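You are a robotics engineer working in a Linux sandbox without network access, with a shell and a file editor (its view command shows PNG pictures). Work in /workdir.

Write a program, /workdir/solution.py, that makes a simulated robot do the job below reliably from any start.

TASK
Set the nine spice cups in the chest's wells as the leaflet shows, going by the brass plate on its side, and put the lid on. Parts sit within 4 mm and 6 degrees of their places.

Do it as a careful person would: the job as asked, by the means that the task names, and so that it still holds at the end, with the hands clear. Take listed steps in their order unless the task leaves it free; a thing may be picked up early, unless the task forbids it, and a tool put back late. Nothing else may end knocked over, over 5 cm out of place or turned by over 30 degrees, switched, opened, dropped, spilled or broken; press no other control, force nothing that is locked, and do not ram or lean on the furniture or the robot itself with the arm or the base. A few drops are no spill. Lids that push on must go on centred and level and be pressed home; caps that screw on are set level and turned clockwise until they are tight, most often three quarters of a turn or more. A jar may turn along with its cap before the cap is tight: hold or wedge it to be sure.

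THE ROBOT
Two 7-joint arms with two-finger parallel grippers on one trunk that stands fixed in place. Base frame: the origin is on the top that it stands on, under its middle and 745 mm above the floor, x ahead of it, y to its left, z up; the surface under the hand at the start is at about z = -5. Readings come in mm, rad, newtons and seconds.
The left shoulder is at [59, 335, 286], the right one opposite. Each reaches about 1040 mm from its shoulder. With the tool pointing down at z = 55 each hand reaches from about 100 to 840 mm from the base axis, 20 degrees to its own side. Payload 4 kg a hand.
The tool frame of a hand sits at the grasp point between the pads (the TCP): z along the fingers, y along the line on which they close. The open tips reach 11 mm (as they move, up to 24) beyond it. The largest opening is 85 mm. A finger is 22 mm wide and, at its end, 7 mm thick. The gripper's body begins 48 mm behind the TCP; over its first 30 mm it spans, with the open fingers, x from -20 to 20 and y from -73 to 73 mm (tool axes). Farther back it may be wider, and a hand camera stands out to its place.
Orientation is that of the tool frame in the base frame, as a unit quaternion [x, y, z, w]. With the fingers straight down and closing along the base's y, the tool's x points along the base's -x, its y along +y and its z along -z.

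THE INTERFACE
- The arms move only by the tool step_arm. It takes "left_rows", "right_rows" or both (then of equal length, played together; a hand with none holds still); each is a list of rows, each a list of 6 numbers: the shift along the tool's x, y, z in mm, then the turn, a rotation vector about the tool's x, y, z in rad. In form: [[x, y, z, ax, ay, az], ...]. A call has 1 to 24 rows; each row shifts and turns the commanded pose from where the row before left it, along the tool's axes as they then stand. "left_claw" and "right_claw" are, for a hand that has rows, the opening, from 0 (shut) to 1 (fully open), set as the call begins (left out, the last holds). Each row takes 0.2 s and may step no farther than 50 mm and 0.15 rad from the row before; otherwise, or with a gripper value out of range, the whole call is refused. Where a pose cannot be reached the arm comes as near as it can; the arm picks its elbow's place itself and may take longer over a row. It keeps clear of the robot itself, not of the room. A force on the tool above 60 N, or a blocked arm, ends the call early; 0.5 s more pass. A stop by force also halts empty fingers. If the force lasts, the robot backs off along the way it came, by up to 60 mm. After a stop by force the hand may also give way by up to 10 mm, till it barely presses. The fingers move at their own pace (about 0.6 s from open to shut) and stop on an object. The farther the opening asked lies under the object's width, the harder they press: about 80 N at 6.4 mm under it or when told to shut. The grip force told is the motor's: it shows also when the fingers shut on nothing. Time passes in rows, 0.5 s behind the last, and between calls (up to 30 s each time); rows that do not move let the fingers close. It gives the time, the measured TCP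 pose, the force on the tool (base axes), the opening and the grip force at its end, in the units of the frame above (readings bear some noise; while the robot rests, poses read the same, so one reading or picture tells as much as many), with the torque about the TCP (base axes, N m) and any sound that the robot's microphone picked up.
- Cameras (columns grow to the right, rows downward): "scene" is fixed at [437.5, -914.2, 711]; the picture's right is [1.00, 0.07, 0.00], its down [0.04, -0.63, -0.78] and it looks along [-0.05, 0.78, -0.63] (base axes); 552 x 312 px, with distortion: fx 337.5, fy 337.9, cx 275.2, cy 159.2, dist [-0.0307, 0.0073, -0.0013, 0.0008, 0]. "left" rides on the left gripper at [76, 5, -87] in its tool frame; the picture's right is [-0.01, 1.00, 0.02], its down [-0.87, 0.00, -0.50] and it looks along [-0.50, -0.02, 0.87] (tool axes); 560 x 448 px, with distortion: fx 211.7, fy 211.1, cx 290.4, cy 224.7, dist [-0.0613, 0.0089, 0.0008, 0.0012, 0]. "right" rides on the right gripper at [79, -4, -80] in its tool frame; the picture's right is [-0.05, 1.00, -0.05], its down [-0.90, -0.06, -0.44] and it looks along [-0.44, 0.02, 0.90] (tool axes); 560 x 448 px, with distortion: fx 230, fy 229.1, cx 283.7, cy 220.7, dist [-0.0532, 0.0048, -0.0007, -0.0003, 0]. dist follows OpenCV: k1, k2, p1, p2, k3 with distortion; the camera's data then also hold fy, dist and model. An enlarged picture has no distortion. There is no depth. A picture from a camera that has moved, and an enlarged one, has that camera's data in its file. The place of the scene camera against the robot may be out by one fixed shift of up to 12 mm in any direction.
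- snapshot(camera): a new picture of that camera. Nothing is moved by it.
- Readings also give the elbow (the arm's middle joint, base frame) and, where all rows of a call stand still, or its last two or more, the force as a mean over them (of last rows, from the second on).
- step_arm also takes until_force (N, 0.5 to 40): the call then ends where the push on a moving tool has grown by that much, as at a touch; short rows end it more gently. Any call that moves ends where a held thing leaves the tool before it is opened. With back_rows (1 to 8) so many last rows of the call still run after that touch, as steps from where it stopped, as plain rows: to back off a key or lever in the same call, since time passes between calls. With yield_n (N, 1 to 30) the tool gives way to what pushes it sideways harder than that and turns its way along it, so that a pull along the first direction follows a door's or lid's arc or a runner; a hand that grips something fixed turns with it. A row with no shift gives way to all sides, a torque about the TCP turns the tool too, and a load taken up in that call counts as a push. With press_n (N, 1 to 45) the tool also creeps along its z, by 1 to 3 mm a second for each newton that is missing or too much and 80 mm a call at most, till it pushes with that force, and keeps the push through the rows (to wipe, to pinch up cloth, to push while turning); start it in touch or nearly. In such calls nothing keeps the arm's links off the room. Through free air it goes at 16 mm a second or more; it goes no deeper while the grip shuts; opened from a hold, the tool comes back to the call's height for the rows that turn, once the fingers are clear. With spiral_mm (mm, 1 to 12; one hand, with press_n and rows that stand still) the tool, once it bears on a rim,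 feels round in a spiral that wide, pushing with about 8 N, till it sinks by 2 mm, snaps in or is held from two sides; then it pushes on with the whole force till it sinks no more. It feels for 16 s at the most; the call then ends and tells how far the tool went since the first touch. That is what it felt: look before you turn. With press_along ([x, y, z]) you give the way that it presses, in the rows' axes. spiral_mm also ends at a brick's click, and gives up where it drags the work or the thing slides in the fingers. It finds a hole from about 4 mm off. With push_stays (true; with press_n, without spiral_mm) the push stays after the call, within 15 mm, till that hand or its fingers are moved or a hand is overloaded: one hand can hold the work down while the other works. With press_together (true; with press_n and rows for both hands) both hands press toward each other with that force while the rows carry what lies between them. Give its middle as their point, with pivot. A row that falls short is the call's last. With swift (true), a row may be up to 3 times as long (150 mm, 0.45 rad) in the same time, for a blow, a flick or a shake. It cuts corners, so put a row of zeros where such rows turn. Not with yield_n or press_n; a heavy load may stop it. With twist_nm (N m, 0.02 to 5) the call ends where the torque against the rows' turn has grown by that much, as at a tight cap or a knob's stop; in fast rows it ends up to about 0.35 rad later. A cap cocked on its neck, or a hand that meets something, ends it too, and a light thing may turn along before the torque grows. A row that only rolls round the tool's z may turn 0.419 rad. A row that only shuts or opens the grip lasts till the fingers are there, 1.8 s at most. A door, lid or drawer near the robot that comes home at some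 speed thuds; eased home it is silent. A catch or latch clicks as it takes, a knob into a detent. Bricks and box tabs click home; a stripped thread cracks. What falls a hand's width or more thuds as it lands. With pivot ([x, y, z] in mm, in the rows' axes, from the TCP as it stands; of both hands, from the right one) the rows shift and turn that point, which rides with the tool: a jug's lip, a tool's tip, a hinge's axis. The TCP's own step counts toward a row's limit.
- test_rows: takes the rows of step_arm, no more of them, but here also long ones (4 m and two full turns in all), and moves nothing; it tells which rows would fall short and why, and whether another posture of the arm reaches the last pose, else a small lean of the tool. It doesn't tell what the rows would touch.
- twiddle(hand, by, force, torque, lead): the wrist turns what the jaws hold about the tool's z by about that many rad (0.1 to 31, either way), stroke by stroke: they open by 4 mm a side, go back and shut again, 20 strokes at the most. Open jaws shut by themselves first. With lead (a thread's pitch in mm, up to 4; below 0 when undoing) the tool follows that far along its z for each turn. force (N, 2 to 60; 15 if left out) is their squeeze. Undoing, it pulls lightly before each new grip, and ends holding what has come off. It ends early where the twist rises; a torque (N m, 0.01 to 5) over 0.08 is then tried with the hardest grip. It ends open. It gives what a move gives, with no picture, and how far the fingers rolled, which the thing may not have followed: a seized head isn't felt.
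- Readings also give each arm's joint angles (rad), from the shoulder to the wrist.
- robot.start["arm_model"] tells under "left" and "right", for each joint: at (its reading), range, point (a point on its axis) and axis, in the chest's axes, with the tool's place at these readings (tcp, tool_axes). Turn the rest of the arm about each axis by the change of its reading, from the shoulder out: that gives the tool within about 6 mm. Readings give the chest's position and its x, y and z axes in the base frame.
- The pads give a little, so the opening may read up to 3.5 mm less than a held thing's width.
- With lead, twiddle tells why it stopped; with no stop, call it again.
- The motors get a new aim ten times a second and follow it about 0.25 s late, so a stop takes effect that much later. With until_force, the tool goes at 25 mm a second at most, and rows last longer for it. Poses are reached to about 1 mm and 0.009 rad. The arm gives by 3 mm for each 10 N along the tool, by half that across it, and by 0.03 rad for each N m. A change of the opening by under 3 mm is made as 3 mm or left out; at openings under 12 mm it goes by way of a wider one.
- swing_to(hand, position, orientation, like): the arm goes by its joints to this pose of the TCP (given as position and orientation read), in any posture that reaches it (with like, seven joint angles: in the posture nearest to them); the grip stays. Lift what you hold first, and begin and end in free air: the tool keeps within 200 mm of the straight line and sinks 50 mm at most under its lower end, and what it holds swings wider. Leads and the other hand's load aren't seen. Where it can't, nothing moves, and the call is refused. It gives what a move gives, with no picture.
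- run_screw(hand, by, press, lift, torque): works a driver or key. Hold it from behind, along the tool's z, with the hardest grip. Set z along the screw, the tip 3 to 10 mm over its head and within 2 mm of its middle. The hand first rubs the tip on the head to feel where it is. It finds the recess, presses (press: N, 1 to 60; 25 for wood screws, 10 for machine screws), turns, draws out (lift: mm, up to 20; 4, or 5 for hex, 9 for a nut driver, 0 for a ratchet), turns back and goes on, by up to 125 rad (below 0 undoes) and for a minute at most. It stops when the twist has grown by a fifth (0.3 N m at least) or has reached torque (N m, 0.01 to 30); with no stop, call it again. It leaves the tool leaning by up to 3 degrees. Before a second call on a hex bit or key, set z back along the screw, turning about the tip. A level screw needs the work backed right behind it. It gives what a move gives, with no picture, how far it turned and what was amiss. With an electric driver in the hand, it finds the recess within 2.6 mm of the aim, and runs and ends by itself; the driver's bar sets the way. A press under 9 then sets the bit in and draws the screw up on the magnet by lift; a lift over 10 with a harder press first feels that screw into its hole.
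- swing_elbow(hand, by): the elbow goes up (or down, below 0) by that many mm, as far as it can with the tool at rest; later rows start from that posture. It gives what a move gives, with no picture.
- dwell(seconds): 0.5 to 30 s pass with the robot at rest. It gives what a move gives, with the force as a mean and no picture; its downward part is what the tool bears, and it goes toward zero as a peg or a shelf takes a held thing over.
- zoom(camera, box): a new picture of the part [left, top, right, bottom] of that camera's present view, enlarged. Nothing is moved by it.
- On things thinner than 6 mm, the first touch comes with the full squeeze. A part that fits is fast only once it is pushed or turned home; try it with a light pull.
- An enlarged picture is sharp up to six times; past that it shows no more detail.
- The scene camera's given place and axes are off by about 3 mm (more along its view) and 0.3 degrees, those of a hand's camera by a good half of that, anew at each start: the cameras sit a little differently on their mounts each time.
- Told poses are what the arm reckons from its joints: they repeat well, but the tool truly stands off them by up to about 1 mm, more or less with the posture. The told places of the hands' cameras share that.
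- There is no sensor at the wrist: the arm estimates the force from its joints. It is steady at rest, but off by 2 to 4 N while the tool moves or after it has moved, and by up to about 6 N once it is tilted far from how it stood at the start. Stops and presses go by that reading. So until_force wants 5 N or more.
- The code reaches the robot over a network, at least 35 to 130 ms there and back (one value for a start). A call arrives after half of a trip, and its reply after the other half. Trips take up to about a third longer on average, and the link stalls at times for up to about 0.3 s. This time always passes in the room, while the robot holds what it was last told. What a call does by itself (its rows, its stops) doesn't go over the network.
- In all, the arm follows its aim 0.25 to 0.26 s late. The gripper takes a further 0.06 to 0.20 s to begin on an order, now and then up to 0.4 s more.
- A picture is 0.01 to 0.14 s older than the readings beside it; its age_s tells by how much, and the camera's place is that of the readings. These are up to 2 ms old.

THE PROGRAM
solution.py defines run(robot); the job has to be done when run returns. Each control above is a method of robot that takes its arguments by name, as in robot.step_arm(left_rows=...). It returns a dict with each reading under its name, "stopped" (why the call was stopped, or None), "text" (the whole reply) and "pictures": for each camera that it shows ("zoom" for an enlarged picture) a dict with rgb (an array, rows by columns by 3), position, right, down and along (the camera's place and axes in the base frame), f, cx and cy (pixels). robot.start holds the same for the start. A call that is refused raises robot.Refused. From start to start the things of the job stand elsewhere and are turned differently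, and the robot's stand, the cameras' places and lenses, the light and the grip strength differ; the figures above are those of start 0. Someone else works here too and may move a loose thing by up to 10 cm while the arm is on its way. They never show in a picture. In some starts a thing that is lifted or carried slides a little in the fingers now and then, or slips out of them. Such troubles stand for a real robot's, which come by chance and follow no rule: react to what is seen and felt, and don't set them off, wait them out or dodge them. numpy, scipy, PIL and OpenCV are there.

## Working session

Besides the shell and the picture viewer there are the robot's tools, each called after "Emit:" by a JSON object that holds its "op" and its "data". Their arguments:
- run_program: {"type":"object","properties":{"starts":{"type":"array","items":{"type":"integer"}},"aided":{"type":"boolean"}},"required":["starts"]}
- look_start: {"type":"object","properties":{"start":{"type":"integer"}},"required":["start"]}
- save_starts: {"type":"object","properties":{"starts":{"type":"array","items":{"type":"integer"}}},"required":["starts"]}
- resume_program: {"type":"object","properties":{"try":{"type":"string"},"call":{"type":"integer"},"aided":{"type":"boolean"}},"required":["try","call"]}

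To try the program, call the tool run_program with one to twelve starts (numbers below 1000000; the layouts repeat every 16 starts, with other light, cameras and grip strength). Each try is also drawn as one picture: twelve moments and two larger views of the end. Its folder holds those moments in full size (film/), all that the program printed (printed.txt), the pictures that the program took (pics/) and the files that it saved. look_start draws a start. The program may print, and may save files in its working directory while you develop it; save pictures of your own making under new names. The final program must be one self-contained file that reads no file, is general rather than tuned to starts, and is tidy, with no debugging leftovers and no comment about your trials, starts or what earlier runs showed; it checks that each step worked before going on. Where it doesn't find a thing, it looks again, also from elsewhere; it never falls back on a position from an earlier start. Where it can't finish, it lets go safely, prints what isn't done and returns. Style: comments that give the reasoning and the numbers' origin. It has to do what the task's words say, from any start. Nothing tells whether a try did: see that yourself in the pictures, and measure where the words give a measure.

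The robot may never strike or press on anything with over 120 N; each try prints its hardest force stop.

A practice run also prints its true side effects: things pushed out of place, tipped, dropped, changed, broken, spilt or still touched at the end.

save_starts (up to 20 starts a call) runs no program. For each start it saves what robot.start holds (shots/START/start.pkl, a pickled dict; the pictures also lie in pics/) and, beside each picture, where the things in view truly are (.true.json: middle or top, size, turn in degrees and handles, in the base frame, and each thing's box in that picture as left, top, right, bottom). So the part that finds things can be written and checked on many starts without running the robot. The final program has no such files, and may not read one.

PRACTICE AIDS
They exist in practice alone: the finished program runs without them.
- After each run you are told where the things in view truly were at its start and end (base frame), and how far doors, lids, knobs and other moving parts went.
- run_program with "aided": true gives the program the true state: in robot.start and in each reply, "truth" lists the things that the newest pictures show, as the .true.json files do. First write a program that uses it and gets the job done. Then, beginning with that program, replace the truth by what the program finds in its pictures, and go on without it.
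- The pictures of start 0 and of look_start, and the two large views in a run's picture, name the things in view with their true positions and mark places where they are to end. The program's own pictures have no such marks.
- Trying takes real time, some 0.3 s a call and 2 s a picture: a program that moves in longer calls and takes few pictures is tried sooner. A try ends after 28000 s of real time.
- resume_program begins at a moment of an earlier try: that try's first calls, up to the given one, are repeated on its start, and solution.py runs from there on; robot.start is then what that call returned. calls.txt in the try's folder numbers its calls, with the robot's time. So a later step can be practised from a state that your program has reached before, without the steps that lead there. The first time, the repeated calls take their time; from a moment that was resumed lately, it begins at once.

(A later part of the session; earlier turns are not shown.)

```bash
cd /workdir && cat src/d_find.py src/e_arm.py
```

```text
# ---------------------------------------------------------------------------------- coarse searches

def level_map(area, z, cell):
    """A level raster of points between the area's two corners; x runs down the rows."""
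    return stack(np.arange(*area[:, 0], cell)[:, None], np.arange(*area[:, 1], cell), z)


def around(place, half):
    return place[:2] + np.array([[-half], [half]])


def fuse(views, points, feature, unseen):
    """The mean of a feature over the views that show each point."""
    total, count = 1e-3 * unseen, 1e-3
    for view in views:
        at = view.project(points)
        shown = sample(view.mask, at)
        total, count = total + shown * feature(sample(view.rgb, at)), count + shown
    return (total / count).astype(np.float32)


def best_of(found):
    return max(found, key=lambda entry: entry[1])


def woodiness(rgb):
    return np.clip(redness(rgb) / 0.1 - 0.7, 0, 1)


def seek_square(views, area, table, scales, hollow):
    """The best wooden square (chest) or hollow square (lid) with bare table round it, and its score (up to 1)."""
    cell = 4.0
    points = level_map(area, table + LID_TOP / 2, cell)
    wood = fuse(views, points, woodiness, 0.35)
    offsets = level_map(around(np.zeros(2), 58 * cell) + [[0], [1]], 0, cell)
    found = []
    for yaw, scale in itertools.product(np.radians(np.arange(0, 90, 3)), scales):
        out = abs(offsets @ turn(yaw * UP)).max(-1) / scale
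        # The sides of these things smear their outline in a slanting view, hence the gaps between the zones.
        if hollow:
            zones = (abs(out - 101) < 10, 1), (abs(out - 50) < 28, -1), (abs(out - 133) < 9, -1)
        else:
            zones = (out < HALF_SIDE, 1), (abs(out - 122) < 11, -1)
        kernel = sum(sign * zone / zone.sum() for zone, sign in zones)
        score = cv2.filter2D(wood, -1, kernel, borderType=cv2.BORDER_REPLICATE)
        found.append((Frame.upright(points.reshape(-1, 3)[score.argmax()], table, yaw, scale), score.max()))
    return best_of(found)


def seek_rings(views, area, z, radius):
    """The middles of level rings at this height, with their scores, the clearest first."""
    cell = 2.0
    points = level_map(area, z, cell)
    offsets = level_map(around(np.zeros(2), 18 * cell) + [[0], [1]], 0, cell)
    ring = np.exp(-0.5 * ((norm(offsets) - radius) / 1.3) ** 2)
    # With doubled angles an edge counts the same whichever of its sides is the brighter.
    kernel = ring / ring.sum() * np.exp(2j * np.arctan2(offsets[..., 1], offsets[..., 0]))

    def roundness(rgb):
        along_x, along_y = np.gradient(cv2.GaussianBlur(np.log(rgb + 25), (0, 0), 0.7), axis=(0, 1))
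        doubled = (along_x + 1j * along_y) ** 2
        doubled = doubled.sum(-1) / (abs(doubled).sum(-1) + 0.04 ** 2)    # steps of under 4 % count little
        return cv2.filter2D(doubled.real, -1, kernel.real) + cv2.filter2D(doubled.imag, -1, kernel.imag)

    score = fuse(views, points, roundness, 0)
    peaks = (score == maximum_filter(score, int(2.2 * radius / cell))) & (score > 0.2)
    order = np.argsort(-score[peaks])
    return points[peaks][order], score[peaks][order]


def sheet_frame(foot, yaw, width):
    """A leaflet whose reader faces `yaw`: x to its right, y up its face, z out of it."""
    right, rise = np.cross(heading(yaw), UP), heading(yaw) * np.cos(SHEET_SLOPE) + UP * np.sin(SHEET_SLOPE)
    return Frame(foot, np.column_stack([right, rise, np.cross(right, rise)]), width)


def print_pattern(columns):
    """A raster of places on the leaflet, and how dark its print is there."""
    step = 1 / columns
    places = level_map(np.array([[-0.5 + step / 2, step / 2], [0.5, SHEET_HEIGHT - step / 2]]), 0, step)
    ink = sum(dark * np.clip(([wide, high] - abs(places[..., :2] - [u, v])) / 0.03 + 0.5, 0, 1).prod(-1)
              for u, v, wide, high, dark in PRINT)
    return places, ink.astype(np.float32)


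def inkiness(rgb):
    """Dark or coloured, as print is and as paper is not, even in shadow."""
    channels = np.moveaxis(rgb, -1, 0).copy()
    low, high = channels.min(0), channels.max(0)
    return np.clip(1 - low / WHITE, 0, 1) + (high - low) / (high + 20)


def seek_leaflet(views, table):
    """Tries leaning planes that face the robot for the leaflet's print; gives its frame and the correlation."""
    cell, found = 10.0, []
    strip = level_map(np.array([[-800, 0], [800, 350]]) + cell / 2, 0, cell)
    patterns = {width: print_pattern(round(width / cell))[1] for width in (380, 420, 460)}    # about A3
    for yaw, distance in itertools.product(np.radians(np.arange(-48, 49, 8)), np.arange(280, 800, 20)):
        plane = sheet_frame(distance * heading(yaw) + table * UP, yaw, 1)
        ink = fuse(views, plane.base(strip), inkiness, 0.5)
        for width, pattern in patterns.items():
            score = cv2.matchTemplate(ink[:, :pattern.shape[1]], pattern, cv2.TM_CCOEFF_NORMED)
            foot = plane.base([-800 + cell * score.argmax() + width / 2, 0, 0])
            found.append((sheet_frame(foot, yaw, width), score.max()))
    return fit_leaflet(views, best_of(found)[0], table)


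def fit_leaflet(views, guess, table):
    places, pattern = print_pattern(60)

    def sheet(step):
        foot = [*guess.origin[:2] + 10 * step[:2], table]
        return sheet_frame(foot, bearing(guess.axes[:, 1]) + 0.05 * step[2], guess.scale + 15 * step[3])

    def mismatch(step):
        ink = fuse(views, sheet(step).base(places), inkiness, 0.5)
        return -cv2.matchTemplate(ink, pattern, cv2.TM_CCOEFF_NORMED).item()

    best = minimize(mismatch, np.zeros(4), method="Nelder-Mead",
                    options={"initial_simplex": np.eye(5, 4, -1), "xatol": 0.05, "fatol": 1e-3})
    return sheet(best.x), -best.fun


# ---------------------------------------------------------------------------------- colours

def brassiness(views, chest):
    """For each quarter turn of the chest, how much yellower the middle of its -y side is than the rest of that side."""
    def yellow(rgb):
        return np.log(rgb + 8) @ [-1, 2, -1]

    scores = np.zeros((4, len(views)))
    for quarter, (column, view) in itertools.product(range(4), enumerate(views)):
        side = chest.stepped([0, 0, 0, 0, 0, quarter * np.pi / 2])
        # The plate is some 40 mm long. Its upper edge shows from above, its face only from outside.
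        facing = side.local(view.camera.origin)[1] < -HALF_SIDE - 40
        for y, z in [(1 - HALF_SIDE, LEDGE)] + [(-HALF_SIDE, LEDGE * 0.7)] * int(facing):
            strips = [side.base(stack(x, y, z)) for x in (np.arange(-16, 17), np.r_[-60:-28, 28:60])]
            if all(view.shows(strip).all() for strip in strips):
                plate, wood = (yellow(view.colour(strip).mean(0)) for strip in strips)
                scores[quarter, column] = max(scores[quarter, column], plate - wood)
    return np.sort(scores)[:, -2:].mean(1)


def spice_colour(view, cup):
    """The colour of what shows through the middle of a cup's mouth, against the table round it."""
    spice = view.brightest(cup.base(np.concatenate([r * circle(20) for r in (4, 8, 12)]) + (CUP_FILL + 7) * UP))
    table = view.brightest(cup.base(np.concatenate([r * circle(40) for r in (42, 50)])))
    return spice / table


def plan_colours(view, sheet):
    """The nine colours in the leaflet's view from above, against the paper, and how well that drawing was found."""
    u, v, half = PLAN[:3]
    guess = Frame(sheet.base([u, v, 0]), sheet.axes, sheet.scale * half / HALF_SIDE)
    plan, share = fit([view], lambda eye: wood_outline(eye, 0), guess, [8, 8, 0, 0.02, 0.02, 0.04, 0.05], (10, 4, 2))
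    paper = view.brightest(plan.base(square(HALF_SIDE + 12, 0, 10)[0]))
    # The lid's knob is drawn over the middle cup, so the colours are taken from a ring outside it.
    spots = view.colour(plan.base(WELLS[:, None] + (KNOB_RADIUS + CUP_RADIUS) / 2 * circle(24)))
    return np.median(spots, 1) / paper, share


def shades(colours):
    """Colours as lightness, red against green and yellow against blue; lightness counts less, for the shadows."""
    return np.log(np.add(colours, 0.08)) @ np.array([[0.2, 0.2, 0.2], [1, -1, 0], [0.4, 0.4, -0.8]]).T


def pair_colours(drawn, real):
    """For each drawn colour the index of the real one. Print is paler, so each set is taken against its own spread."""
    drawn, real = ((each - each.mean(0)) / each.std(0) for each in (shades(drawn), shades(real)))
    return linear_sum_assignment(norm(drawn[:, None] - real) ** 2)[1]


# ---------------------------------------------------------------------------------- the arms

class Arm:
    """One arm and its camera: what it can reach, and moves that are checked against the readings."""

    def __init__(self, robot, name, readings):
        self.robot, self.name, self.readings = robot, name, readings
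        self.side = 1 if name == "left" else -1
        model = robot.start["arm_model"][name]
        joints = np.vstack([model["point"], model["tcp"]]) + robot.start["chest position"]
        self.shoulder = np.r_[joints[0, :2], joints[1, 2]]
        self.upper, self.fore, self.hand = norm(np.diff(joints[1::2], axis=0))
        self.eye = self.tool.local(robot.start["pictures"][name]["position"])
        self.mount = np.zeros(6)
        self.rest = None       # the pose in which it waits while the other arm works
        self.holding = False
        self.load = FINGERS    # balls round the fingers and what they hold

    def read(self, key):
        return np.array(self.readings[f"{self.name}_{key}"])

    @property
    def tool(self):
        return Frame(self.read("position"), Rotation.from_quat(self.read("orientation")).as_matrix())

    @property
    def pose(self):
        tool = self.tool
        return self.unwound(np.r_[tool.origin, tool.yaw, np.arctan2(-tool.axes[2, 0], -tool.axes[2, 2])])

    def to_wrist(self, pose):
        return pose[..., :3] - self.hand * tool_axes(pose)[..., 2] - self.shoulder

    def unwound(self, pose):
        """The same pose, with the yaw that needs no full turn of the last joint."""
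        roll = pose[..., 3] - bearing(self.to_wrist(pose)) - np.pi
        return pose + stack(0, 0, 0, wrap(roll) - roll, 0)

    def polar(self, outward, distance, z, roll, tilt):
        """A pose by its bearing (toward the arm's own side) and distance from the shoulder."""
        way = self.side * outward
        return stack(self.shoulder[0] + distance * np.cos(way), self.shoulder[1] + distance * np.sin(way), z,
                     way + np.pi + roll, tilt)

    def posture(self, pose):
        """With the elbow up: its bend, the wrist's bend, the last joint's roll and the elbow's place."""
        wrist = self.to_wrist(pose)
        way, far = bearing(wrist), norm(wrist)
        bend = np.arccos(np.clip((far ** 2 - self.upper ** 2 - self.fore ** 2) / (2 * self.upper * self.fore), -1, 1))
        rise = np.arcsin(wrist[..., 2] / far) + np.arctan2(self.fore * np.sin(bend), self.upper + self.fore * np.cos(bend))
        elbow = self.upper * (np.cos(rise)[..., None] * heading(way) + np.sin(rise)[..., None] * UP)
        flex = np.arccos(np.clip((unit(wrist - elbow) * tool_axes(pose)[..., 2]).sum(-1), -1, 1))
        return bend, flex, pose[..., 3] - way - np.pi, self.shoulder + elbow

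    def slack(self, pose):
        """The least margin to a straight elbow and to the joints' stops (2.53, 2.04 and 3.05 in the arm's model)."""
        bend, flex, roll, _ = self.posture(pose)
        return np.min([2.49 - bend, (bend - 0.3) / 2, 2.0 - flex, (2.8 - abs(roll)) / 2], axis=0)

    def balls(self, pose):
        """Middles and radii of balls round the forearm, the wrist and hand, and the load."""
        own = np.concatenate([WRIST, self.load])
        elbow, wrist = self.posture(pose)[3], self.shoulder + self.to_wrist(pose)
        forearm = np.linspace(elbow, wrist, 4, endpoint=False, axis=-2)
        return np.concatenate([forearm, on_tool(pose, own[:, :3])], -2), np.r_[[60] * 4, own[:, 3]]

    def send(self, control, **arguments):
        """Makes a call that moves the arm; it may end early only at a touch that it was asked to feel for."""
        try:
            reply = control(**arguments)
        except self.robot.Refused as refusal:
            raise Setback(f"the {self.name} arm refused a move: {refusal}") from refusal
        self.readings.update(reply)
        if self.holding and ("left the tool" in reply["text"] or self.read("finger_force") < 2):
            self.holding, self.load = False, FINGERS
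            raise Slipped("it slipped out of the fingers")
        if reply["stopped"] and not (reply["stopped"].count("as was asked") and "until_force" in arguments):
            raise Setback(f"the {self.name} arm was stopped: {reply['stopped']}")
        return reply

    def step(self, rows, **options):
        """Tells whether a touch ended the rows."""
        reply = self.send(self.robot.step_arm, **{f"{self.name}_rows": np.array(rows, float).tolist()}, **options)
        if "out of reach" in reply["text"]:
            raise Setback(f"the {self.name} arm cannot reach so far")
        return bool(reply["stopped"])

    def play(self, frames, **options):
        """Steps the tool through the frames. Each call starts from the measured place, so errors don't add up."""
        for first in range(0, len(frames), 24):
            way = [self.tool, *frames[first:first + 24]]
            rows = [np.r_[a.local(b.origin), Rotation.from_matrix(a.axes.T @ b.axes).as_rotvec()]
                    for a, b in zip(way, way[1:])]
            if self.step(rows, **options):
                return True
        return False

    def move(self, stops, pace):
        """Goes through the poses by straight lines, at most `pace` mm a row."""
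        poses = [self.pose]
        for stop in stops:
            change = stop - poses[-1]
            rows = int(max(norm(change[:3]) / pace, norm(change[3:]) / 0.125)) + 1
            poses.extend(np.linspace(poses[-1], stop, rows + 1)[1:])
        self.play([Frame(pose[:3], tool_axes(pose)) for pose in poses[1:]])

    def glide(self, goal, pace=20, **options):
        """Goes straight to a nearby frame. Tells whether a touch stopped it."""
        tool = self.tool
        change = np.r_[tool.local(goal.origin), Rotation.from_matrix(tool.axes.T @ goal.axes).as_rotvec()]
        rows = int(max(norm(change[:3]) / pace, norm(change[3:]) / 0.08)) + 1
        return self.play([tool.stepped(change * (row + 1) / rows) for row in range(rows)], **options)

    def rise(self, by, pace=20, **options):
        return self.glide(Frame(self.tool.origin + by * UP, self.tool.axes), pace, **options)

    def settle(self, goal, within, **options):
        """Glides to the frame and makes up for what is missing, since a move lands only to about 1 mm."""
        for _ in range(4):
            if self.glide(goal, **options):
                raise Setback("something was in the way")
            if norm(self.tool.origin - goal.origin) < within and abs(self.tool.axes - goal.axes).max() < within / 100:
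                return

    def swing(self, pose):
        """Goes to the pose by the joints, into the elbow-up posture that all plans assume."""
        bend, flex, roll, elbow = self.posture(pose)
        way, upper = bearing(self.to_wrist(pose)), elbow - self.shoulder
        like = [-self.side * way, np.arctan2(upper @ heading(way), upper[2]), 0, bend, 0, flex, -self.side * roll]
        self.send(self.robot.swing_to, hand=self.name, position=pose[:3].tolist(), like=np.array(like).tolist(),
                  orientation=Rotation.from_matrix(tool_axes(pose)).as_quat().tolist())

    def lift_elbow(self):
        """The elbow sags sideways over long moves, which eats into the last joint's range."""
        if norm(self.read("elbow") - self.posture(self.pose)[3]) > 45:
            self.send(self.robot.swing_elbow, hand=self.name, by=80)

    def jaws(self, gap):
        self.step(np.zeros((1, 6)), **{f"{self.name}_claw": float(np.clip(gap / MAX_GAP, 0, 1))})

    def grasp(self, width, squeeze):
        self.jaws(width - squeeze)
        if self.read("finger_force") < 5 or abs(self.read("finger_gap") - width) > 4.5:
            self.jaws(width + 14)
            raise Setback("the fingers did not close on it")
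        self.holding = True

    def release(self, gap):
        self.holding, self.load = False, FINGERS
        self.jaws(gap)

    def view(self, reply, camera):
        return View(reply["pictures"][camera], self.name, self.tool, self.read("finger_gap"), self.mount)

    def snapshot(self):
        """A picture without exposure and colour cast: most of what lies before the robot is the grey table."""
        view = self.view(self.robot.snapshot(camera=self.name), self.name)
        view.rgb *= WHITE / view.brightest(grid(np.arange(120, 560, 15), np.arange(-560, 660, 15), [0]))
        return view

    def zoom(self, wide, points):
        """An enlargement round the points, with the colours of the wide view just taken."""
        left, top, right, bottom = box = wide.box(points)
        view = self.view(self.robot.zoom(camera=self.name, box=box), "zoom")
        view.rgb *= wide.rgb[top:bottom, left:right].mean((0, 1)) / view.rgb.mean((0, 1))
        return view
```

```bash
cd /workdir && cat src/f_bench.py src/g_survey.py
```

```text
# ---------------------------------------------------------------------------------- getting about

class Cup:
    def __init__(self, frame, colour):
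        self.frame, self.colour = frame, colour
        self.well = None    # its place in the chest's frame
        self.seated = False

    @property
    def rim(self):
        return self.frame.base(CUP_HEIGHT * UP)


class Bench:
    """What is known of the table and the things on it, and how the arms get about among them."""

    def __init__(self, robot):
        readings = dict(robot.start)
        self.arms = [Arm(robot, name, readings) for name in HANDS]
        self.table, self.scale = -5.0, 1.0    # as the task tells it, until both are measured on the chest
        self.chest = self.lid = self.sheet = None
        self.cups = []

    def other(self, arm):
        return self.arms[arm is self.arms[0]]

    def room(self, arm, poses):
        """The arm's clearance from the leaflet and the robot, and that of its wrist over the cups."""
        middles, radii = arm.balls(poses)
        other = self.other(arm)
        posts = [*MAST, (*arm.shoulder[:2], 55, 350), (*other.shoulder[:2], 60, 750)]
        gaps = [np.hypot(np.maximum(norm(middles[..., :2] - [x, y]) - radius, 0), np.maximum(middles[..., 2] - top, 0))
                for x, y, radius, top in posts]
        gaps += [norm(middles - middle) - radius
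                 for middle, radius in zip(*other.balls(other.pose if other.rest is None else other.rest))]
        if self.sheet:
            # All that is behind the leaflet's face counts as solid, for its stand.
            outside = self.sheet.local(middles) - np.clip(self.sheet.local(middles), [-0.5, 0, -1], [0.5, SHEET_HEIGHT, 0])
            gaps.append(self.sheet.scale * norm(outside))
        gaps.append(middles[..., 2] - self.table - CUP_HEIGHT * self.scale)
        gaps[-1][..., -len(arm.load):] = np.inf
        return (np.min(gaps, 0) - radii).min(-1)

    def beyond(self, arm, poses):
        """How far the hand ventures where a wall may be: past the leaflet's top, or 100 mm outside all that stands here."""
        if not self.sheet:
            return np.zeros(poses.shape[:-1])
        corners = square(HALF_SIDE, 0, 2, 1)[0]
        known = [*(each.shoulder for each in self.arms), *(cup.rim for cup in self.cups), *self.chest.base(corners),
                 *self.lid.base(corners), *self.sheet.base(grid([-0.5, 0.5], [0], [0]))]
        fence = ConvexHull(np.array(known)[:, :2]).equations - [0, 0, 100]
        away = unit(self.sheet.axes[:2, 1])
        fence = np.vstack([fence, [*away, -away @ self.sheet.base([0, SHEET_HEIGHT, 0])[:2]]])
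        over = on_tool(poses, WRIST[:, :3])[..., :2] @ fence[:, :2].T + fence[:, 2] + WRIST[:, 3:]
        return np.maximum(over.max((-1, -2)), 0)

    def strain(self, arm, poses, margin=3):
        """A cost for being near the joints' stops or near things; infinite where a pose will not do."""
        slack, room = arm.slack(poses), self.room(arm, poses)
        cost = 10 * np.maximum(0.25 - slack, 0) + 40 / np.maximum(room, 1) + self.beyond(arm, poses) / 15
        return np.where((slack > 0) & (room > margin), cost, np.inf)

    def route(self, arm, start, goal):
        """The stops of the shortest way, straight or by one detour, that keeps 30 mm clear or as clear as its ends."""
        ends = np.array([start, goal])
        least_room, least_slack = min(30, *self.room(arm, ends) - 1), min(0.05, *arm.slack(ends) - 0.01)
        farthest = self.beyond(arm, ends).max() + 10

        def faults(way):
            return (np.maximum(least_room - self.room(arm, way), 0) + 400 * np.maximum(least_slack - arm.slack(way), 0)
                    + np.maximum(self.beyond(arm, way) - farthest, 0) / 4).max(-1)

        if faults(np.linspace(start, goal, 30)) == 0:
            return [goal]
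        aside = np.arange(-280, 281, 56)
        detours = grid(aside, aside, (0, 60, 150), (0, 0.5, 1))
        vias = start + detours[:, 3:] * (goal - start)
        vias[:, :3] = np.r_[ends[:, :2].mean(0), ends[:, 2].max()] + detours[:, :3]
        fault = np.maximum(*(faults(np.linspace(end, vias, 14, axis=1)) for end in ends))
        best = np.argmin(50 * fault + norm(vias[:, None, :3] - ends[:, :3]).sum(1) + detours[:, 2])
        if fault[best] > max(least_room / 2, 5):
            raise Setback(f"there is no clear way for the {arm.name} arm")
        return [vias[best], goal]

    def travel(self, arm, goal):
        """Takes the hand to a pose above the things, once the other arm is out of the way."""
        other = self.other(arm)
        if other.rest is not None and norm(other.pose - other.rest) > 15:
            other.move(self.route(other, other.pose, other.rest), 40)
        arm.move(self.route(arm, arm.pose, goal), 24 if arm.holding else 40)
        arm.lift_elbow()
        if norm(arm.pose - goal) > 20:
            raise Setback(f"the {arm.name} hand did not arrive")

    def choose_rests(self):
        """Gives each arm a place to wait, folded up and away from the chest, and takes it there."""
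        for arm in self.arms:
            poses = arm.polar(*grid(np.radians(np.arange(-30, 81, 10)), (290, 340), (200, 300), (-1.5, 0, 1.5), [0]).T)
            cost = (self.strain(arm, poses, 20) + np.maximum(450 - norm(poses[:, :2] - self.chest.origin[:2]), 0) / 50
                    + 0.1 * abs(poses[:, 3] - arm.pose[3]))
            self.travel(arm, poses[cost.argmin()])
            arm.rest = poses[cost.argmin()]

    def look(self, arms, target, distance, tilt=-0.2, yaw=None):
        """Brings the best placed of the arms to see the target, as near to the wished pose as it can: arm and view."""
        # 12 degrees in from the tool's z lies halfway between the picture's upper edge and the fingers.
        sight = np.array([-np.sin(0.21), 0, np.cos(0.21)])
        yaws, tilts, stretch = grid(YAWS[::2], np.arange(-0.8, 0.71, 0.15), (1, 1.2, 1.45)).T
        axes = tool_axes(stack(0, 0, 0, yaws, tilts))
        places = target - distance * stretch[:, None] * (axes @ sight)
        options = []
        for arm in arms:
            poses = arm.unwound(np.column_stack([places - axes @ arm.eye, yaws, tilts]))
            turned = 0.2 * abs(poses[:, 3] - arm.pose[3]) if yaw is None else 1.5 * wrap(yaws - yaw) ** 2
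            cost = self.strain(arm, poses, 25) + 8 * (tilts - tilt) ** 2 + turned + 3 * (stretch - 1)
            cost[poses[:, 2] < self.table + 115] = np.inf    # the fingertips stay over the lid's knob, even on the chest
            options.append((cost.min() + norm(poses[cost.argmin(), :3] - arm.tool.origin) / 400, arm, poses[cost.argmin()]))
        cost, arm, pose = min(options, key=lambda option: option[0])
        if np.isinf(cost):
            raise Setback("no camera can get a view of it")
        self.travel(arm, pose)
        return arm, arm.snapshot()


# ---------------------------------------------------------------------------------- finding the things

class Survey(Bench):
    """Finds the things, and finds them again."""

    def __init__(self, robot):
        super().__init__(robot)
        self.overviews, self.lookouts = [], list(LOOKOUTS)
        # The last joints start near one of their stops; the first lookout is on that same side.
        self.senses = [-arm.side * np.sign(arm.read("joint angles")[6]) for arm in self.arms]

    def look_round(self, sought):
        """Adds a picture from each hand at its next lookout."""
        if not self.lookouts:
            raise Setback(f"{sought} could not be found")
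        outward, distance, roll, tilt = self.lookouts.pop(0)
        for arm, sense in sorted(zip(self.arms, self.senses), key=lambda pair: abs(pair[0].tool.origin[1])):
            pose = arm.polar(outward, distance, LOOKOUT_HEIGHT, sense * roll, tilt)
            if self.overviews:
                self.travel(arm, pose)
                self.overviews.append(arm.snapshot())
            else:
                arm.swing(pose)
        self.overviews = self.overviews or [arm.snapshot() for arm in self.arms]

    def set_mount(self, arm, mount):
        arm.mount = mount
        for view in self.overviews:
            if view.hand == arm.name:
                view.remount(mount)

    def place_camera(self, arm):
        """Finds where the camera truly sits on the hand from where it sees the pads. Tells whether that worked."""
        views = [view.unmasked() for view in self.overviews if view.hand == arm.name]
        tool = Frame(np.zeros(3), np.eye(3))
        for view in views:
            view.camera = view.told.carried(view.tool, tool)
        spread = [3, 3, 3, 0, 0, 0, 0]
        pads, share = best_of(fit(views, pad_outline, fit([view], pad_outline, tool, spread, (5, 2))[0], spread, (2, 1))
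                              for view in views)
        note('pads', pads.origin, share)
        self.set_mount(arm, np.r_[-pads.origin, 0, 0, 0])
        return share > 0.65

    def find_large_things(self):
        for arm in self.arms:
            arm.rise(LOOKOUT_HEIGHT - arm.tool.origin[2], 40, **{f"{arm.name}_claw": 1.0})
        self.look_round("")
        while not self.sheet:
            self.look_round("the chest, its lid or the leaflet")
            if not all([self.place_camera(arm) for arm in self.arms]):
                continue
            (chest, chest_score), (lid, lid_score) = (
                seek_square(self.overviews, REACH, self.table, (0.92, 1, 1.08), hollow) for hollow in (False, True))
            sheet, sheet_score = seek_leaflet(self.overviews, self.table)
            note('coarse', chest_score, lid_score, sheet_score)
            if chest_score > 0.55 and lid_score > 0.35 and sheet_score > 0.55:
                self.chest, self.lid, self.sheet = chest, lid, sheet

    def measure_chest(self):
        """Measures the chest, its size, the table's height and one camera's turn together, and finds the brass plate.

        The camera's error turns and leans with the hand while the chest stays, so the hand looks from three sides.
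        """
        for arm in sorted(self.arms, key=lambda arm: norm(arm.shoulder - self.chest.origin)):
            onward, middle = -np.sign(arm.posture(arm.pose)[2] + 1e-3), bearing(self.chest.origin - arm.shoulder) + np.pi
            views = []
            for distance, tilt, roll in ((320, 0.2, -2.0), (260, -0.55, 0), (260, 0.1, 2.0)):
                _, wide = self.look([arm], self.chest.base(CHEST_TOP * UP), distance, tilt, middle + onward * roll)
                views.append(arm.zoom(wide, self.chest.base(square(HALF_SIDE + 8, LEDGE, 2, 1)[0])))
            self.chest, _ = seek_square(views, around(self.chest.origin, 200), self.table, np.arange(0.88, 1.13, 0.04), False)
            spread = [5, 5, 5, 0, 0, 0.05, 0.04]
            chest, _ = best_of(fit(views, chest_outline, self.chest.stepped([0] * 6 + [growth]), spread, (8, 4, 2))
                               for growth in (-0.04, 0, 0.04))
            chest, share = fit(views, chest_outline, chest, spread, (3, 1.5, 1), calibrate=True)
            brass = brassiness(views, chest)
            note('chest', chest, chest.scale, share, brass, views[0].mount)
            if share > 0.7 and brass.max() > 0.05 + 2 * np.sort(brass)[-2]:
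                self.chest = chest.stepped([0, 0, 0, 0, 0, brass.argmax() * np.pi / 2])
                self.table, self.scale = chest.origin[2], chest.scale
                self.set_mount(arm, views[0].mount)
                self.sheet, _ = fit_leaflet(self.overviews, self.sheet, self.table)
                return
        raise Setback("the chest's wells and brass plate could not be made out")

    def read_leaflet(self):
        """The colours that the leaflet shows for the nine wells."""
        u, v, half = PLAN[:3]
        corners = self.sheet.base(square(1.3 * half, 0, 2, 1)[0] + [u, v, 0])
        for distance, tilt in ((300, 0.3), (260, -0.2), (340, -0.6)):
            arm, wide = self.look(self.arms, corners.mean(0), distance, tilt, bearing(self.sheet.axes[:, 1]) + np.pi * (tilt < 0))
            colours, share = plan_colours(arm.zoom(wide, corners), self.sheet)
            note('plan', share)
            if share > 0.8 and wide.shows(corners).all():
                return colours
        raise Setback("the leaflet could not be read")

    def rims(self, views, area):
        """Where the views show rings like the rim of a cup on the open table, the clearest first, with their scores."""
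        rims, scores = seek_rings(views, area, self.table + CUP_HEIGHT * self.scale, (CUP_RADIUS - 0.4) * self.scale)
        free = np.all([abs(thing.local(rims)[:, :2]).max(1) > HALF_SIDE for thing in (self.chest, self.lid)], 0)
        for x, y, *_ in (MAST[0], *(arm.shoulder for arm in self.arms)):
            free &= norm(rims[:, :2] - [x, y]) > 65
        return rims[free], scores[free]

    def fit_standing_cup(self, view, ring):
        """The cup that shows this ring, be it the rim or, on the same line of sight, the edge of the spice."""
        sight = (ring - view.camera.origin) / (view.camera.origin - ring)[2]
        return best_of(fit([view], cup_outline, Frame.upright(ring + sight * lower * self.scale, self.table, 0, self.scale),
                           [4, 4, 1.5, 0, 0, 0, 0], (3, 1.5)) for lower in (0, CUP_HEIGHT - CUP_FILL))

    def inspect(self, arm, wide, rim):
        """The cup whose rim seems to be here, if an enlargement bears that out."""
        view = arm.zoom(wide, rim + self.scale * drum(55, -CUP_HEIGHT, -20))
        rings = [ring for ring in self.rims([view], around(rim, 70))[0] if norm(ring - rim) < 20]
        frame, share = best_of(self.fit_standing_cup(view, ring) for ring in (rim, *rings))
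        note('inspect', rim, frame.origin, share)
        return Cup(frame, spice_colour(view, frame)) if share > 0.65 else None

    def find_cups(self):
        tried = [np.full(3, np.inf)]
        while True:
            rims = [rim for rim in self.rims(self.overviews, REACH)[0] if norm(np.array(tried) - rim).min() > 4
                    and all(norm(cup.rim - rim) > 1.5 * CUP_RADIUS for cup in self.cups)]
            rims = rims[:len(WELLS) - len(self.cups)]
            while rims:
                # The wall hides the spice unless the cup is seen steeply; one view serves those within 30 degrees.
                first = max(rims, key=lambda rim: rim[1])
                group = [rim for rim in rims if norm(rim - first) < 230]
                arm, wide = self.look(self.arms, (np.min(group, 0) + np.max(group, 0)) / 2, 330)
                steep = [rim is first or (wide.shows(rim + 50 * circle(8)).all()
                                          and unit(wide.camera.origin - rim)[2] > np.cos(np.radians(30))) for rim in rims]
                for rim in itertools.compress(rims, steep):
                    tried.append(rim)
                    self.cups += filter(None, [self.inspect(arm, wide, rim)])
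                rims = [rim for rim, done in zip(rims, steep) if not done]
            if len(self.cups) == len(WELLS):
                return
            self.look_round(f"{len(WELLS) - len(self.cups)} of the cups")

    def survey(self):
        self.find_large_things()
        self.choose_rests()
        self.measure_chest()
        plan = self.read_leaflet()
        self.find_cups()
        self.cups = [self.cups[index] for index in pair_colours(plan, [cup.colour for cup in self.cups])]
        for cup, well in zip(self.cups, WELLS):
            cup.well = well + WELL_FLOOR * UP
        self.plan = plan
```

```bash
cd /workdir && cat src/aided0.py src/logger.py src/run_survey.py dev.py events.py ed.py
```

```text
ORDER='white red orange black yellow green pink brown purple'.split()
class Job:
    def __init__(s, robot):
        s.robot=robot; s.state=robot.start; s.arms={h:Arm(s,h) for h in HANDS}
    def T(s,k):
        return [t for n,t in s.robot._T.items() if n.startswith(k)][0]
    def room(s, arm, pose):
        C = pose[...,None,:3]+np.einsum('...ij,kj->...ki', tool_axes(pose), BALLS[:,:3])
        L=s.T('leaflet'); c=np.array(L['centre']); a=np.radians(L['yaw']+90); w,dp,H=L['size']
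        d=np.array([np.cos(a),np.sin(a),0]); e=np.array([d[1],-d[0],0]); up=d*dp+[0,0,H]; ln=np.linalg.norm(up); up/=ln; n=np.cross(e,up)
        X=C-c
        ds=[np.sqrt(np.maximum(abs(X@e)-w/2,0)**2+np.maximum(abs(X@up)-ln/2,0)**2+np.maximum(X@n,0)**2)]
        for (x,y,r,h) in ((0,0,55,150),(-30,0,25,900),(60,330,55,350),(60,-330,55,350)):
            ds.append(np.hypot(np.maximum(np.hypot(C[...,0]-x,C[...,1]-y)-r,0),np.maximum(C[...,2]-h,0)))
        return (np.min(ds,0)-BALLS[:,3]).min(-1)
    def route(s, arm, a, b):
        t=np.linspace(0,1,12)[:,None]
        need=min(25,s.room(arm,a)-1,s.room(arm,b)-1); sl=min(0.02,arm.slack(a)-.01,arm.slack(b)-.01)
        P=np.linspace(a,b,24)
        if s.room(arm,P).min()>need and arm.slack(P).min()>sl: return [b]
        g=np.arange(-300,301,40.); off=np.stack(np.meshgrid(g,g),-1).reshape(-1,2)
        xy=(a[:2]+b[:2])/2+off; la=np.linalg.norm(xy-a[:2],axis=1); lb=np.linalg.norm(xy-b[:2],axis=1)
        via=a+(b-a)*(la/(la+lb+1e-6))[:,None]; via[:,:2]=xy; via[:,2]=max(a[2],b[2])
        P=np.concatenate([a+(via[:,None]-a)*t, via[:,None]+(b-via[:,None])*t],1)
        ok=(s.room(arm,P).min(1)>need)&(arm.slack(P).min(1)>sl)
        if not ok.any(): return None
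        return [via[np.argmin(np.where(ok,la+lb,1e9))],b]
    def travel(s,arm,b,**kw):
        r=s.route(arm,arm.aim,b)
        if r is None: note('NO ROUTE'); r=[b]
        arm.go(*r,**kw)
    def park(s,arm,pts):
        sg=1 if arm.name=='left' else -1
        for az in np.radians(np.arange(-20,91,10))*sg:
            p=arm.shoulder[:2]+380*np.array([np.cos(az),np.sin(az)])
            if min(np.linalg.norm(p-q[:2]) for q in pts)>350 and all(sg*(az-arm.azimuth(q))>0 for q in pts): break
        g=np.r_[p,330,az+np.pi+np.clip(arm.posture(arm.aim)[2],-2,2),0]
        if np.linalg.norm(g[:3]-arm.aim[:3])>30: s.travel(arm,g)

def grip_pose(c, ztip, yaw, tilt):
    P=np.stack(np.broadcast_arrays(c[0],c[1],ztip,yaw,tilt),-1).astype(float); A=tool_axes(P)
    P[...,2]+=11*abs(np.sin(P[...,4]))+7
    P[...,:3]-=A[...,2]*(21-7)
    return P
def finger_room(P,c,others,r,extra):
    out=np.full(P.shape[:-1],30.)
    for o in others:
        d=np.array(o[:2])-c[:2]; u=abs(d[0]*np.cos(P[...,3])+d[1]*np.sin(P[...,3])); v=abs(-d[0]*np.sin(P[...,3])+d[1]*np.cos(P[...,3]))
        out=np.minimum(out,np.hypot(np.maximum(u-11-8*abs(P[...,4]),0),np.maximum(v-r-extra-8,0))-r)
    return out

def run(robot):
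    J=Job(robot)
    for h,arm in J.arms.items():
        arm.go(np.r_[arm.aim[:2],420,0,0])
    for h in sorted(HANDS,key=lambda h: abs(J.arms[h].aim[1])):
        arm=J.arms[h]; sg=1 if h=='left' else -1
        j7=arm.read('joint angles')[6]; roll=-sg*np.sign(j7)*2.2
        g=np.r_[380,sg*280,430,0,0.]; g[3]=arm.azimuth(g)+np.pi+roll
        arm.swing(g)
    for h in HANDS: robot.snapshot(camera=h)
    yaws,tilts=np.meshgrid(np.radians(np.arange(0,360,7.5)),np.radians([0,-10,10,-20,20,-28,-36]))
    def zoom(arm,box): robot.zoom(camera=arm.name,box=box)
    def settle(arm,g):
        for i in range(1):
            e=arm.read('position')-g[:3]; note('err',np.round(e,1),np.round(Rotation.from_matrix(tool_axes(g).T@arm.frame()[1]).as_rotvec(),3))
    for k,name in enumerate(ORDER):
      for attempt in range(3):
        Ch=J.T('wooden'); sc=Ch['size'][0]/216; z0=Ch['foot_top_z'][0]; cy=np.radians(Ch['yaw']); r=25*sc
        def well():
            Ch=J.T('wooden'); cy=np.radians(Ch['yaw']); u,v=(k%3-1)*64*sc,(1-k//3)*64*sc+0.5
            return np.array(Ch['centre'][:2])+[u*np.cos(cy)-v*np.sin(cy),u*np.sin(cy)+v*np.cos(cy)]
        w=well(); c=np.array(J.T(name)['centre']); others=[J.T(n)['centre'] for n in ORDER if n!=name]
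        if J.T(name)['tilt']>20: break
        best=[]
        for arm in J.arms.values():
            P=arm.unwound(grip_pose(c,z0+27*sc,yaws,tilts)); Q=arm.unwound(grip_pose(w,z0+27*sc+6*sc,yaws+cy,tilts))
            def cost(P,c,extra):
                fr=finger_room(P,c,others,r,extra); sl=np.minimum(arm.slack(P),arm.slack(P+[0,0,75,0,0])); rm=J.room(arm,P)
                return np.where((fr>2)&(sl>0)&(rm>3),20/np.maximum(fr,1)+10*np.maximum(0.25-sl,0)+40/np.maximum(rm,1)+4*abs(P[...,4]),1e6)
            tot=cost(P,c,8)[:,:,None]+cost(Q,w,4)[:,None,:]+0.3*abs(P[:,:,None,3]-Q[:,None,:,3])+0.3*abs(P[:,:,None,3]-arm.aim[3])
            i,a,b=np.unravel_index(tot.argmin(),tot.shape); best.append((tot.min(),arm,P[i,a],Q[i,b]))
        cst,arm,P,Q=min(best,key=lambda b:b[0]); note(name,[round(b[0],1) for b in best],arm.name,np.round(P,2),np.round(Q,2))
        if cst>1e5: break
        J.park(J.arms[OTHER[arm.name]],[P,Q])
        up=np.array([0,0,1.,0,0])
        J.travel(arm,P+75*up,claw=2*r+16)
        if abs(arm.read('joint angles')[2])>0.9: arm.swing(arm.aim)
        robot.snapshot(camera=arm.name); zoom(arm,[200,140,370,276])
        if np.linalg.norm(np.array(J.T(name)['centre'])-c)>3: continue
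        arm.go(P,pace=20)
        if np.linalg.norm(np.array(J.T(name)['centre'])-c)>3: arm.go(P+75*up); continue
        arm.step([[0]*6],claw=2*r-4)
        try:
            arm.go(P+70*up,pace=25)
            J.travel(arm,Q+64*up,pace=30)
            Q[:2]+=well()-w
            arm.go(Q+32*up,pace=15); settle(arm,Q+32*up)
            robot.snapshot(camera=arm.name); zoom(arm,[180,160,390,328])
            if arm.read('finger_force')<3: arm.go(Q+70*up); continue
            arm.go(Q-2*up,pace=5,until_force=7)
        except Lost:
            g=arm.aim.copy(); g[2]=max(g[2],130); arm.go(g); robot.dwell(seconds=1); robot.snapshot(camera=arm.name); note('LOST',name,J.T(name)); continue
        arm.step([[0]*6],claw=2*r+8)
        arm.go(Q+70*up,pace=25)
        note('off',np.round(np.array(J.T(name)['centre'][:2])-well(),1),J.T(name)['foot_top_z'])
        break
    for attempt in range(3):
      try:
        arm=J.arms['right']; L=J.T('spice chest lid'); Ch=J.T('wooden'); c=np.array(L['centre']); w=np.array(Ch['centre'])
        best=[]
        for q in range(4):
            P=arm.unwound(grip_pose(c,z0+42*sc,yaws,tilts)); Q=arm.unwound(grip_pose(w,z0+42*sc+22*sc,yaws+np.radians(Ch['yaw']-L['yaw']+90*q),tilts))
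            def cost(P):
                sl=np.minimum(arm.slack(P),arm.slack(P+[0,0,75,0,0])); rm=J.room(arm,P)
                return np.where((sl>0)&(rm>3),10*np.maximum(0.25-sl,0)+40/np.maximum(rm,1)+4*abs(P[...,4]),1e6)
            tot=cost(P)+cost(Q)+0.3*abs(P[...,3]-Q[...,3]); i=np.unravel_index(tot.argmin(),tot.shape); best.append((tot.min(),P[i],Q[i]))
        cst,P,Q=min(best,key=lambda b:b[0]); note('lid',cst,P,Q)
        J.park(J.arms['left'],[P,Q])
        J.travel(arm,P+120*up,claw=60); robot.snapshot(camera='right')
        if np.linalg.norm(np.array(J.T('spice chest lid')['centre'])-c)>3: continue
        arm.go(P,pace=20); arm.step([[0]*6],claw=0); robot.snapshot(camera='right')
        arm.go(P+75*up,pace=15); robot.snapshot(camera='right')
        J.travel(arm,Q+53*up,pace=20); arm.go(Q+15*up,pace=10); settle(arm,Q+15*up); robot.snapshot(camera='right')
        arm.go(Q-3*up,pace=4,until_force=10); arm.step([[0]*6],claw=60); arm.go(Q+150*up); robot.snapshot(camera='right')
        break
      except Lost:
        g=arm.aim.copy(); g[2]=200; arm.go(g); robot.dwell(seconds=1); robot.snapshot(camera=arm.name); note('LOST lid',J.T('spice chest lid'))

_ORDER='white red orange black yellow green pink brown purple'.split()
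def _key(n): return 'lid' if 'lid' in n else 'chest' if 'wooden' in n else n.split()[0]
class _Spy:
    def __init__(s, robot):
        s._r = robot; s.start = robot.start; s.Refused = robot.Refused; s._n = 0; s._f = open('log.txt', 'w'); s._log = [('start', {}, robot.start)]
        s._T = {_key(t['name']): t for t in robot.start.get('truth', [])}; s._now=dict(s._T); s._keep={}
    def note(s, *a):
        def f(x):
            if isinstance(x,Frame): return f"[{np.round(x.origin,1).tolist()} yaw {np.degrees(x.yaw):.1f} lean {np.degrees(x.lean):.1f}]"
            return x if isinstance(x,str) or x is None else np.round(np.array(x,float),3).tolist()
        print('#', *map(f,a), file=s._f, flush=True)
    def __getattr__(s, name):
        fn = getattr(s._r, name)
        def call(**kw):
            s._n += 1
            try: r = fn(**kw)
            except s._r.Refused as e:
                print(s._n, name, 'REFUSED', e, file=s._f, flush=True); s._log.append((name, kw, str(e))); raise
            s._log.append((name, kw, r))
            h = kw.get('hand') or ('left' if 'left_rows' in kw else 'right')
            a = {k: (len(v) if k.endswith('rows') and hasattr(v, '__len__') else v if isinstance(v, (str,bool)) else np.round(v, 2).tolist()) for k, v in kw.items() if k not in ('like','orientation','position')}
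            msg = f"{s._n} {name} {a}".replace("'", "")
            if 'clock' in r:
                msg += f" t={r['clock']} p={r[h+'_position']} F={r[h+'_wrist_force']} g={r[h+'_finger_gap']}/{r[h+'_finger_force']} q={np.round(r[h+'_joint angles'],1).tolist()}".replace(', ',',')
            ex = [l for l in r['text'].split('\n') if not l.startswith(('left_', 'right_', 'chest', 'clock', 'taken')) and 'joints allow' not in l and 'of its own' not in l]
            if ex: msg += ' !! ' + ' | '.join(ex)[:200]
            for t in r.get('truth', []):
                k=_key(t['name']); o = s._T.get(k); s._now[k]=t
                if o is None or np.abs(np.subtract(o['centre'], t['centre'])).max() > 1 or abs(o['tilt'] - t['tilt']) > 0:
                    msg += f"\n      > {k} {t['centre']} yaw {t['yaw']} tilt {t['tilt']}"; s._T[k] = t
            print(msg, file=s._f, flush=True)
            return {k:v for k,v in r.items() if k!='truth'}
        return call

def compare(J):
    T=_spy._now
    _spy._keep.update(mounts={a.name:a.mount for a in J.arms},table=J.table,scale=J.scale,plan=getattr(J,'plan',None),cups=[(c.frame.origin,c.colour) for c in J.cups],
        **{k:(f.origin,f.axes,f.scale) for k,f in (('chest',J.chest),('lid',J.lid),('sheet',J.sheet)) if f})
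    if not T or not J.chest: return
    e=[J.cups[k].frame.origin[:2]-T[n]['centre'][:2] for k,n in enumerate(_ORDER[:len(J.cups)])]
    msg=f"survey t={J.arms[0].readings['clock']} chest {np.round(J.chest.origin-np.r_[T['chest']['centre'][:2],T['chest']['foot_top_z'][0]],1)} yaw {wrap(np.degrees(J.chest.yaw)-T['chest']['yaw'],360):.1f} cups {np.round(norm(np.array(e)),1) if e else None}"
    print(msg); note(msg)

_run = run
def run(robot):
    import pickle
    spy = globals()['_spy'] = _Spy(robot)
    globals()['note'] = spy.note
    try: _run(spy)
    finally:
        for n,kw,r in spy._log:
            if isinstance(r,dict):
                for p in r.get('pictures',{}).values(): p.pop('rgb',None)
        pickle.dump(spy._log, open('log.pkl', 'wb')); pickle.dump(spy._keep, open('keep.pkl','wb'))

def run(robot):
    J=Survey(robot)
    try: J.survey()
    finally: compare(J)
import pickle,glob,os,time,sys
exec(''.join(open(f).read() for f in sorted(glob.glob('/workdir/src/[a-z]_*.py'))))
import mont
np.set_printoptions(precision=2,suppress=True,linewidth=220)
ORDER='white red orange black yellow green pink brown purple'.split()
def key(n): return 'lid' if 'lid' in n else 'chest' if 'wooden' in n else n.split()[0]
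def load(d,only=None):
    """[(call index, call name, View, truth)] of a logged run"""
    log=pickle.load(open(d+'/log.pkl','rb')); out=[]; T={}; K=keep(d)
    files=dict(zip([i for i,(n,kw,r) in enumerate(log) if n in('snapshot','zoom') and isinstance(r,dict)],sorted(glob.glob(d+'/pics/*.png'),key=lambda f:int(f.split('/')[-1].split('_')[0]))[3:]))
    for i,(n,kw,r) in enumerate(log):
        if not isinstance(r,dict): continue
        if 'clock' in r: st=r
        T={**T,**{key(t['name']):t for t in r.get('truth',[])}}
        if n in('snapshot','zoom') and kw['camera']!='scene' and (only is None or only[0]-12<=i<=only[1]):
            p=list(r['pictures'].values())[0]
            if 'rgb' not in p: p['rgb']=cv2.imread(files[i])[:,:,::-1]
            h=kw['camera']; v=View(list(r['pictures'].values())[0],h,Frame(st[h+'_position'],Rotation.from_quat(st[h+'_orientation']).as_matrix()),st[h+'_finger_gap'],K.get('mounts',{}).get(h,np.zeros(6))); v.force=st[h+'_finger_force']
            if n=='snapshot': v.rgb*=WHITE/v.brightest(grid(np.arange(120,560,15),np.arange(-560,660,15),[-5])); wide=v
            else:
                try: l,t,rr,b=kw['box']; v.rgb*=wide.rgb[t:b,l:rr].mean((0,1))/v.rgb.mean((0,1))
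                except UnboundLocalError: continue
            out.append((i,n,v,T))
    return out
def draw(v,pts,col=(0,255,0),im=None,k=2):
    if im is None: im=cv2.resize(np.clip(v.rgb[:,:,::-1],0,255).astype(np.uint8),None,fx=k,fy=k,interpolation=cv2.INTER_CUBIC)
    for p in v.project(np.reshape(pts,(-1,3))): cv2.circle(im,tuple(int(round(((c+.5)*k-.5)*4)) for c in p),4,col,-1,cv2.LINE_AA,2)
    return im
def keep(d): return pickle.load(open(d+'/keep.pkl','rb')) if os.path.exists(d+'/keep.pkl') else {}
"""Summarise what truly happened in aided runs: slips, slides, shoves, final state."""
import pickle,sys,glob,numpy as np
from scipy.spatial.transform import Rotation
ORDER='white red orange black yellow green pink brown purple'.split()
def key(n): return 'lid' if 'lid' in n else 'chest' if 'wooden' in n else n.split()[0]
def verdict(T):
    C=T['chest']; sc=C['size'][0]/216; a=np.radians(C['yaw']); R=np.array([[np.cos(a),-np.sin(a)],[np.sin(a),np.cos(a)]]); bad=[]; z0=C['centre'][2]-14*sc
    for k,n in enumerate(ORDER):
        e=np.array(T[n]['centre'])-np.r_[C['centre'][:2]+R@[(k%3-1)*64*sc,(1-k//3)*64*sc+.5],z0+27*sc]
        if np.abs(e).max()>2.9 or T[n]['tilt']>3: bad.append((n,np.round(e).tolist(),T[n]['tilt']))
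    e=np.array(T['lid']['centre'])-np.r_[C['centre'][:2],z0+50.5*sc]
    return bad,'lid',np.round(e,1).tolist(),(T['lid']['yaw']-C['yaw']+45)%90-45,T['lid']['tilt']
if __name__=='__main__':
  for d in sys.argv[1:]:
    log=pickle.load(open(d+'/log.pkl','rb')); T={key(t['name']):t for t in log[0][2]['truth']}; print('==',d); prev=log[0][2]; rel={}
    for i,(n,kw,r) in enumerate(log):
        if not isinstance(r,dict): print(i,'refused',r[:100]); continue
        st=r if 'clock' in r else prev
        if r['stopped'] and 'as was asked' not in r['stopped']: print(' ',i,'t',st['clock'],'STOP',r['stopped'][:70])
        if n!='test_rows' and 'out of reach' in r['text']: print(' ',i,'REACH')
        for t in r.get('truth',[]):
            k=key(t['name']); c=np.array(t['centre']); held=None
            for h in ('left','right'):
                if st[h+'_finger_force']>3 and st[h+'_finger_gap']>8 and np.linalg.norm(c-st[h+'_position'])<50: held=h
            if held:
                x=Rotation.from_quat(st[held+'_orientation']).inv().apply(c-st[held+'_position'])
                if k in rel and (np.abs(x-rel[k][0]).max()>1.6 or abs(t['tilt']-rel[k][1])>1): print(' ',i,'t',st['clock'],'slide',k,np.round(x-rel[k][0],1),'tilt',t['tilt'],'F',st[held+'_wrist_force'])
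                rel[k]=(x,t['tilt'])
            else:
                if np.abs(c-T[k]['centre']).max()>4 or abs(t['tilt']-T[k]['tilt'])>3: print(' ',i,'t',st['clock'],'fell' if k in rel else 'moved',k,T[k]['centre'],'->',t['centre'],'yaw',T[k]['yaw'],t['yaw'],'tilt',t['tilt'])
                rel.pop(k,None)
            T[k]=t
        prev=st
    print('  end',*verdict(T))
def sub(f,a,b):
    f='/workdir/src/'+f; s=open(f).read(); assert a in s,(f,a); open(f,'w').write(s.replace(a,b))
def cut(f,a,b,new):
    f='/workdir/src/'+f; s=open(f).read(); i=s.index(a); j=s.index(b,i) if b else len(s); open(f,'w').write(s[:i]+new+s[j:])
```

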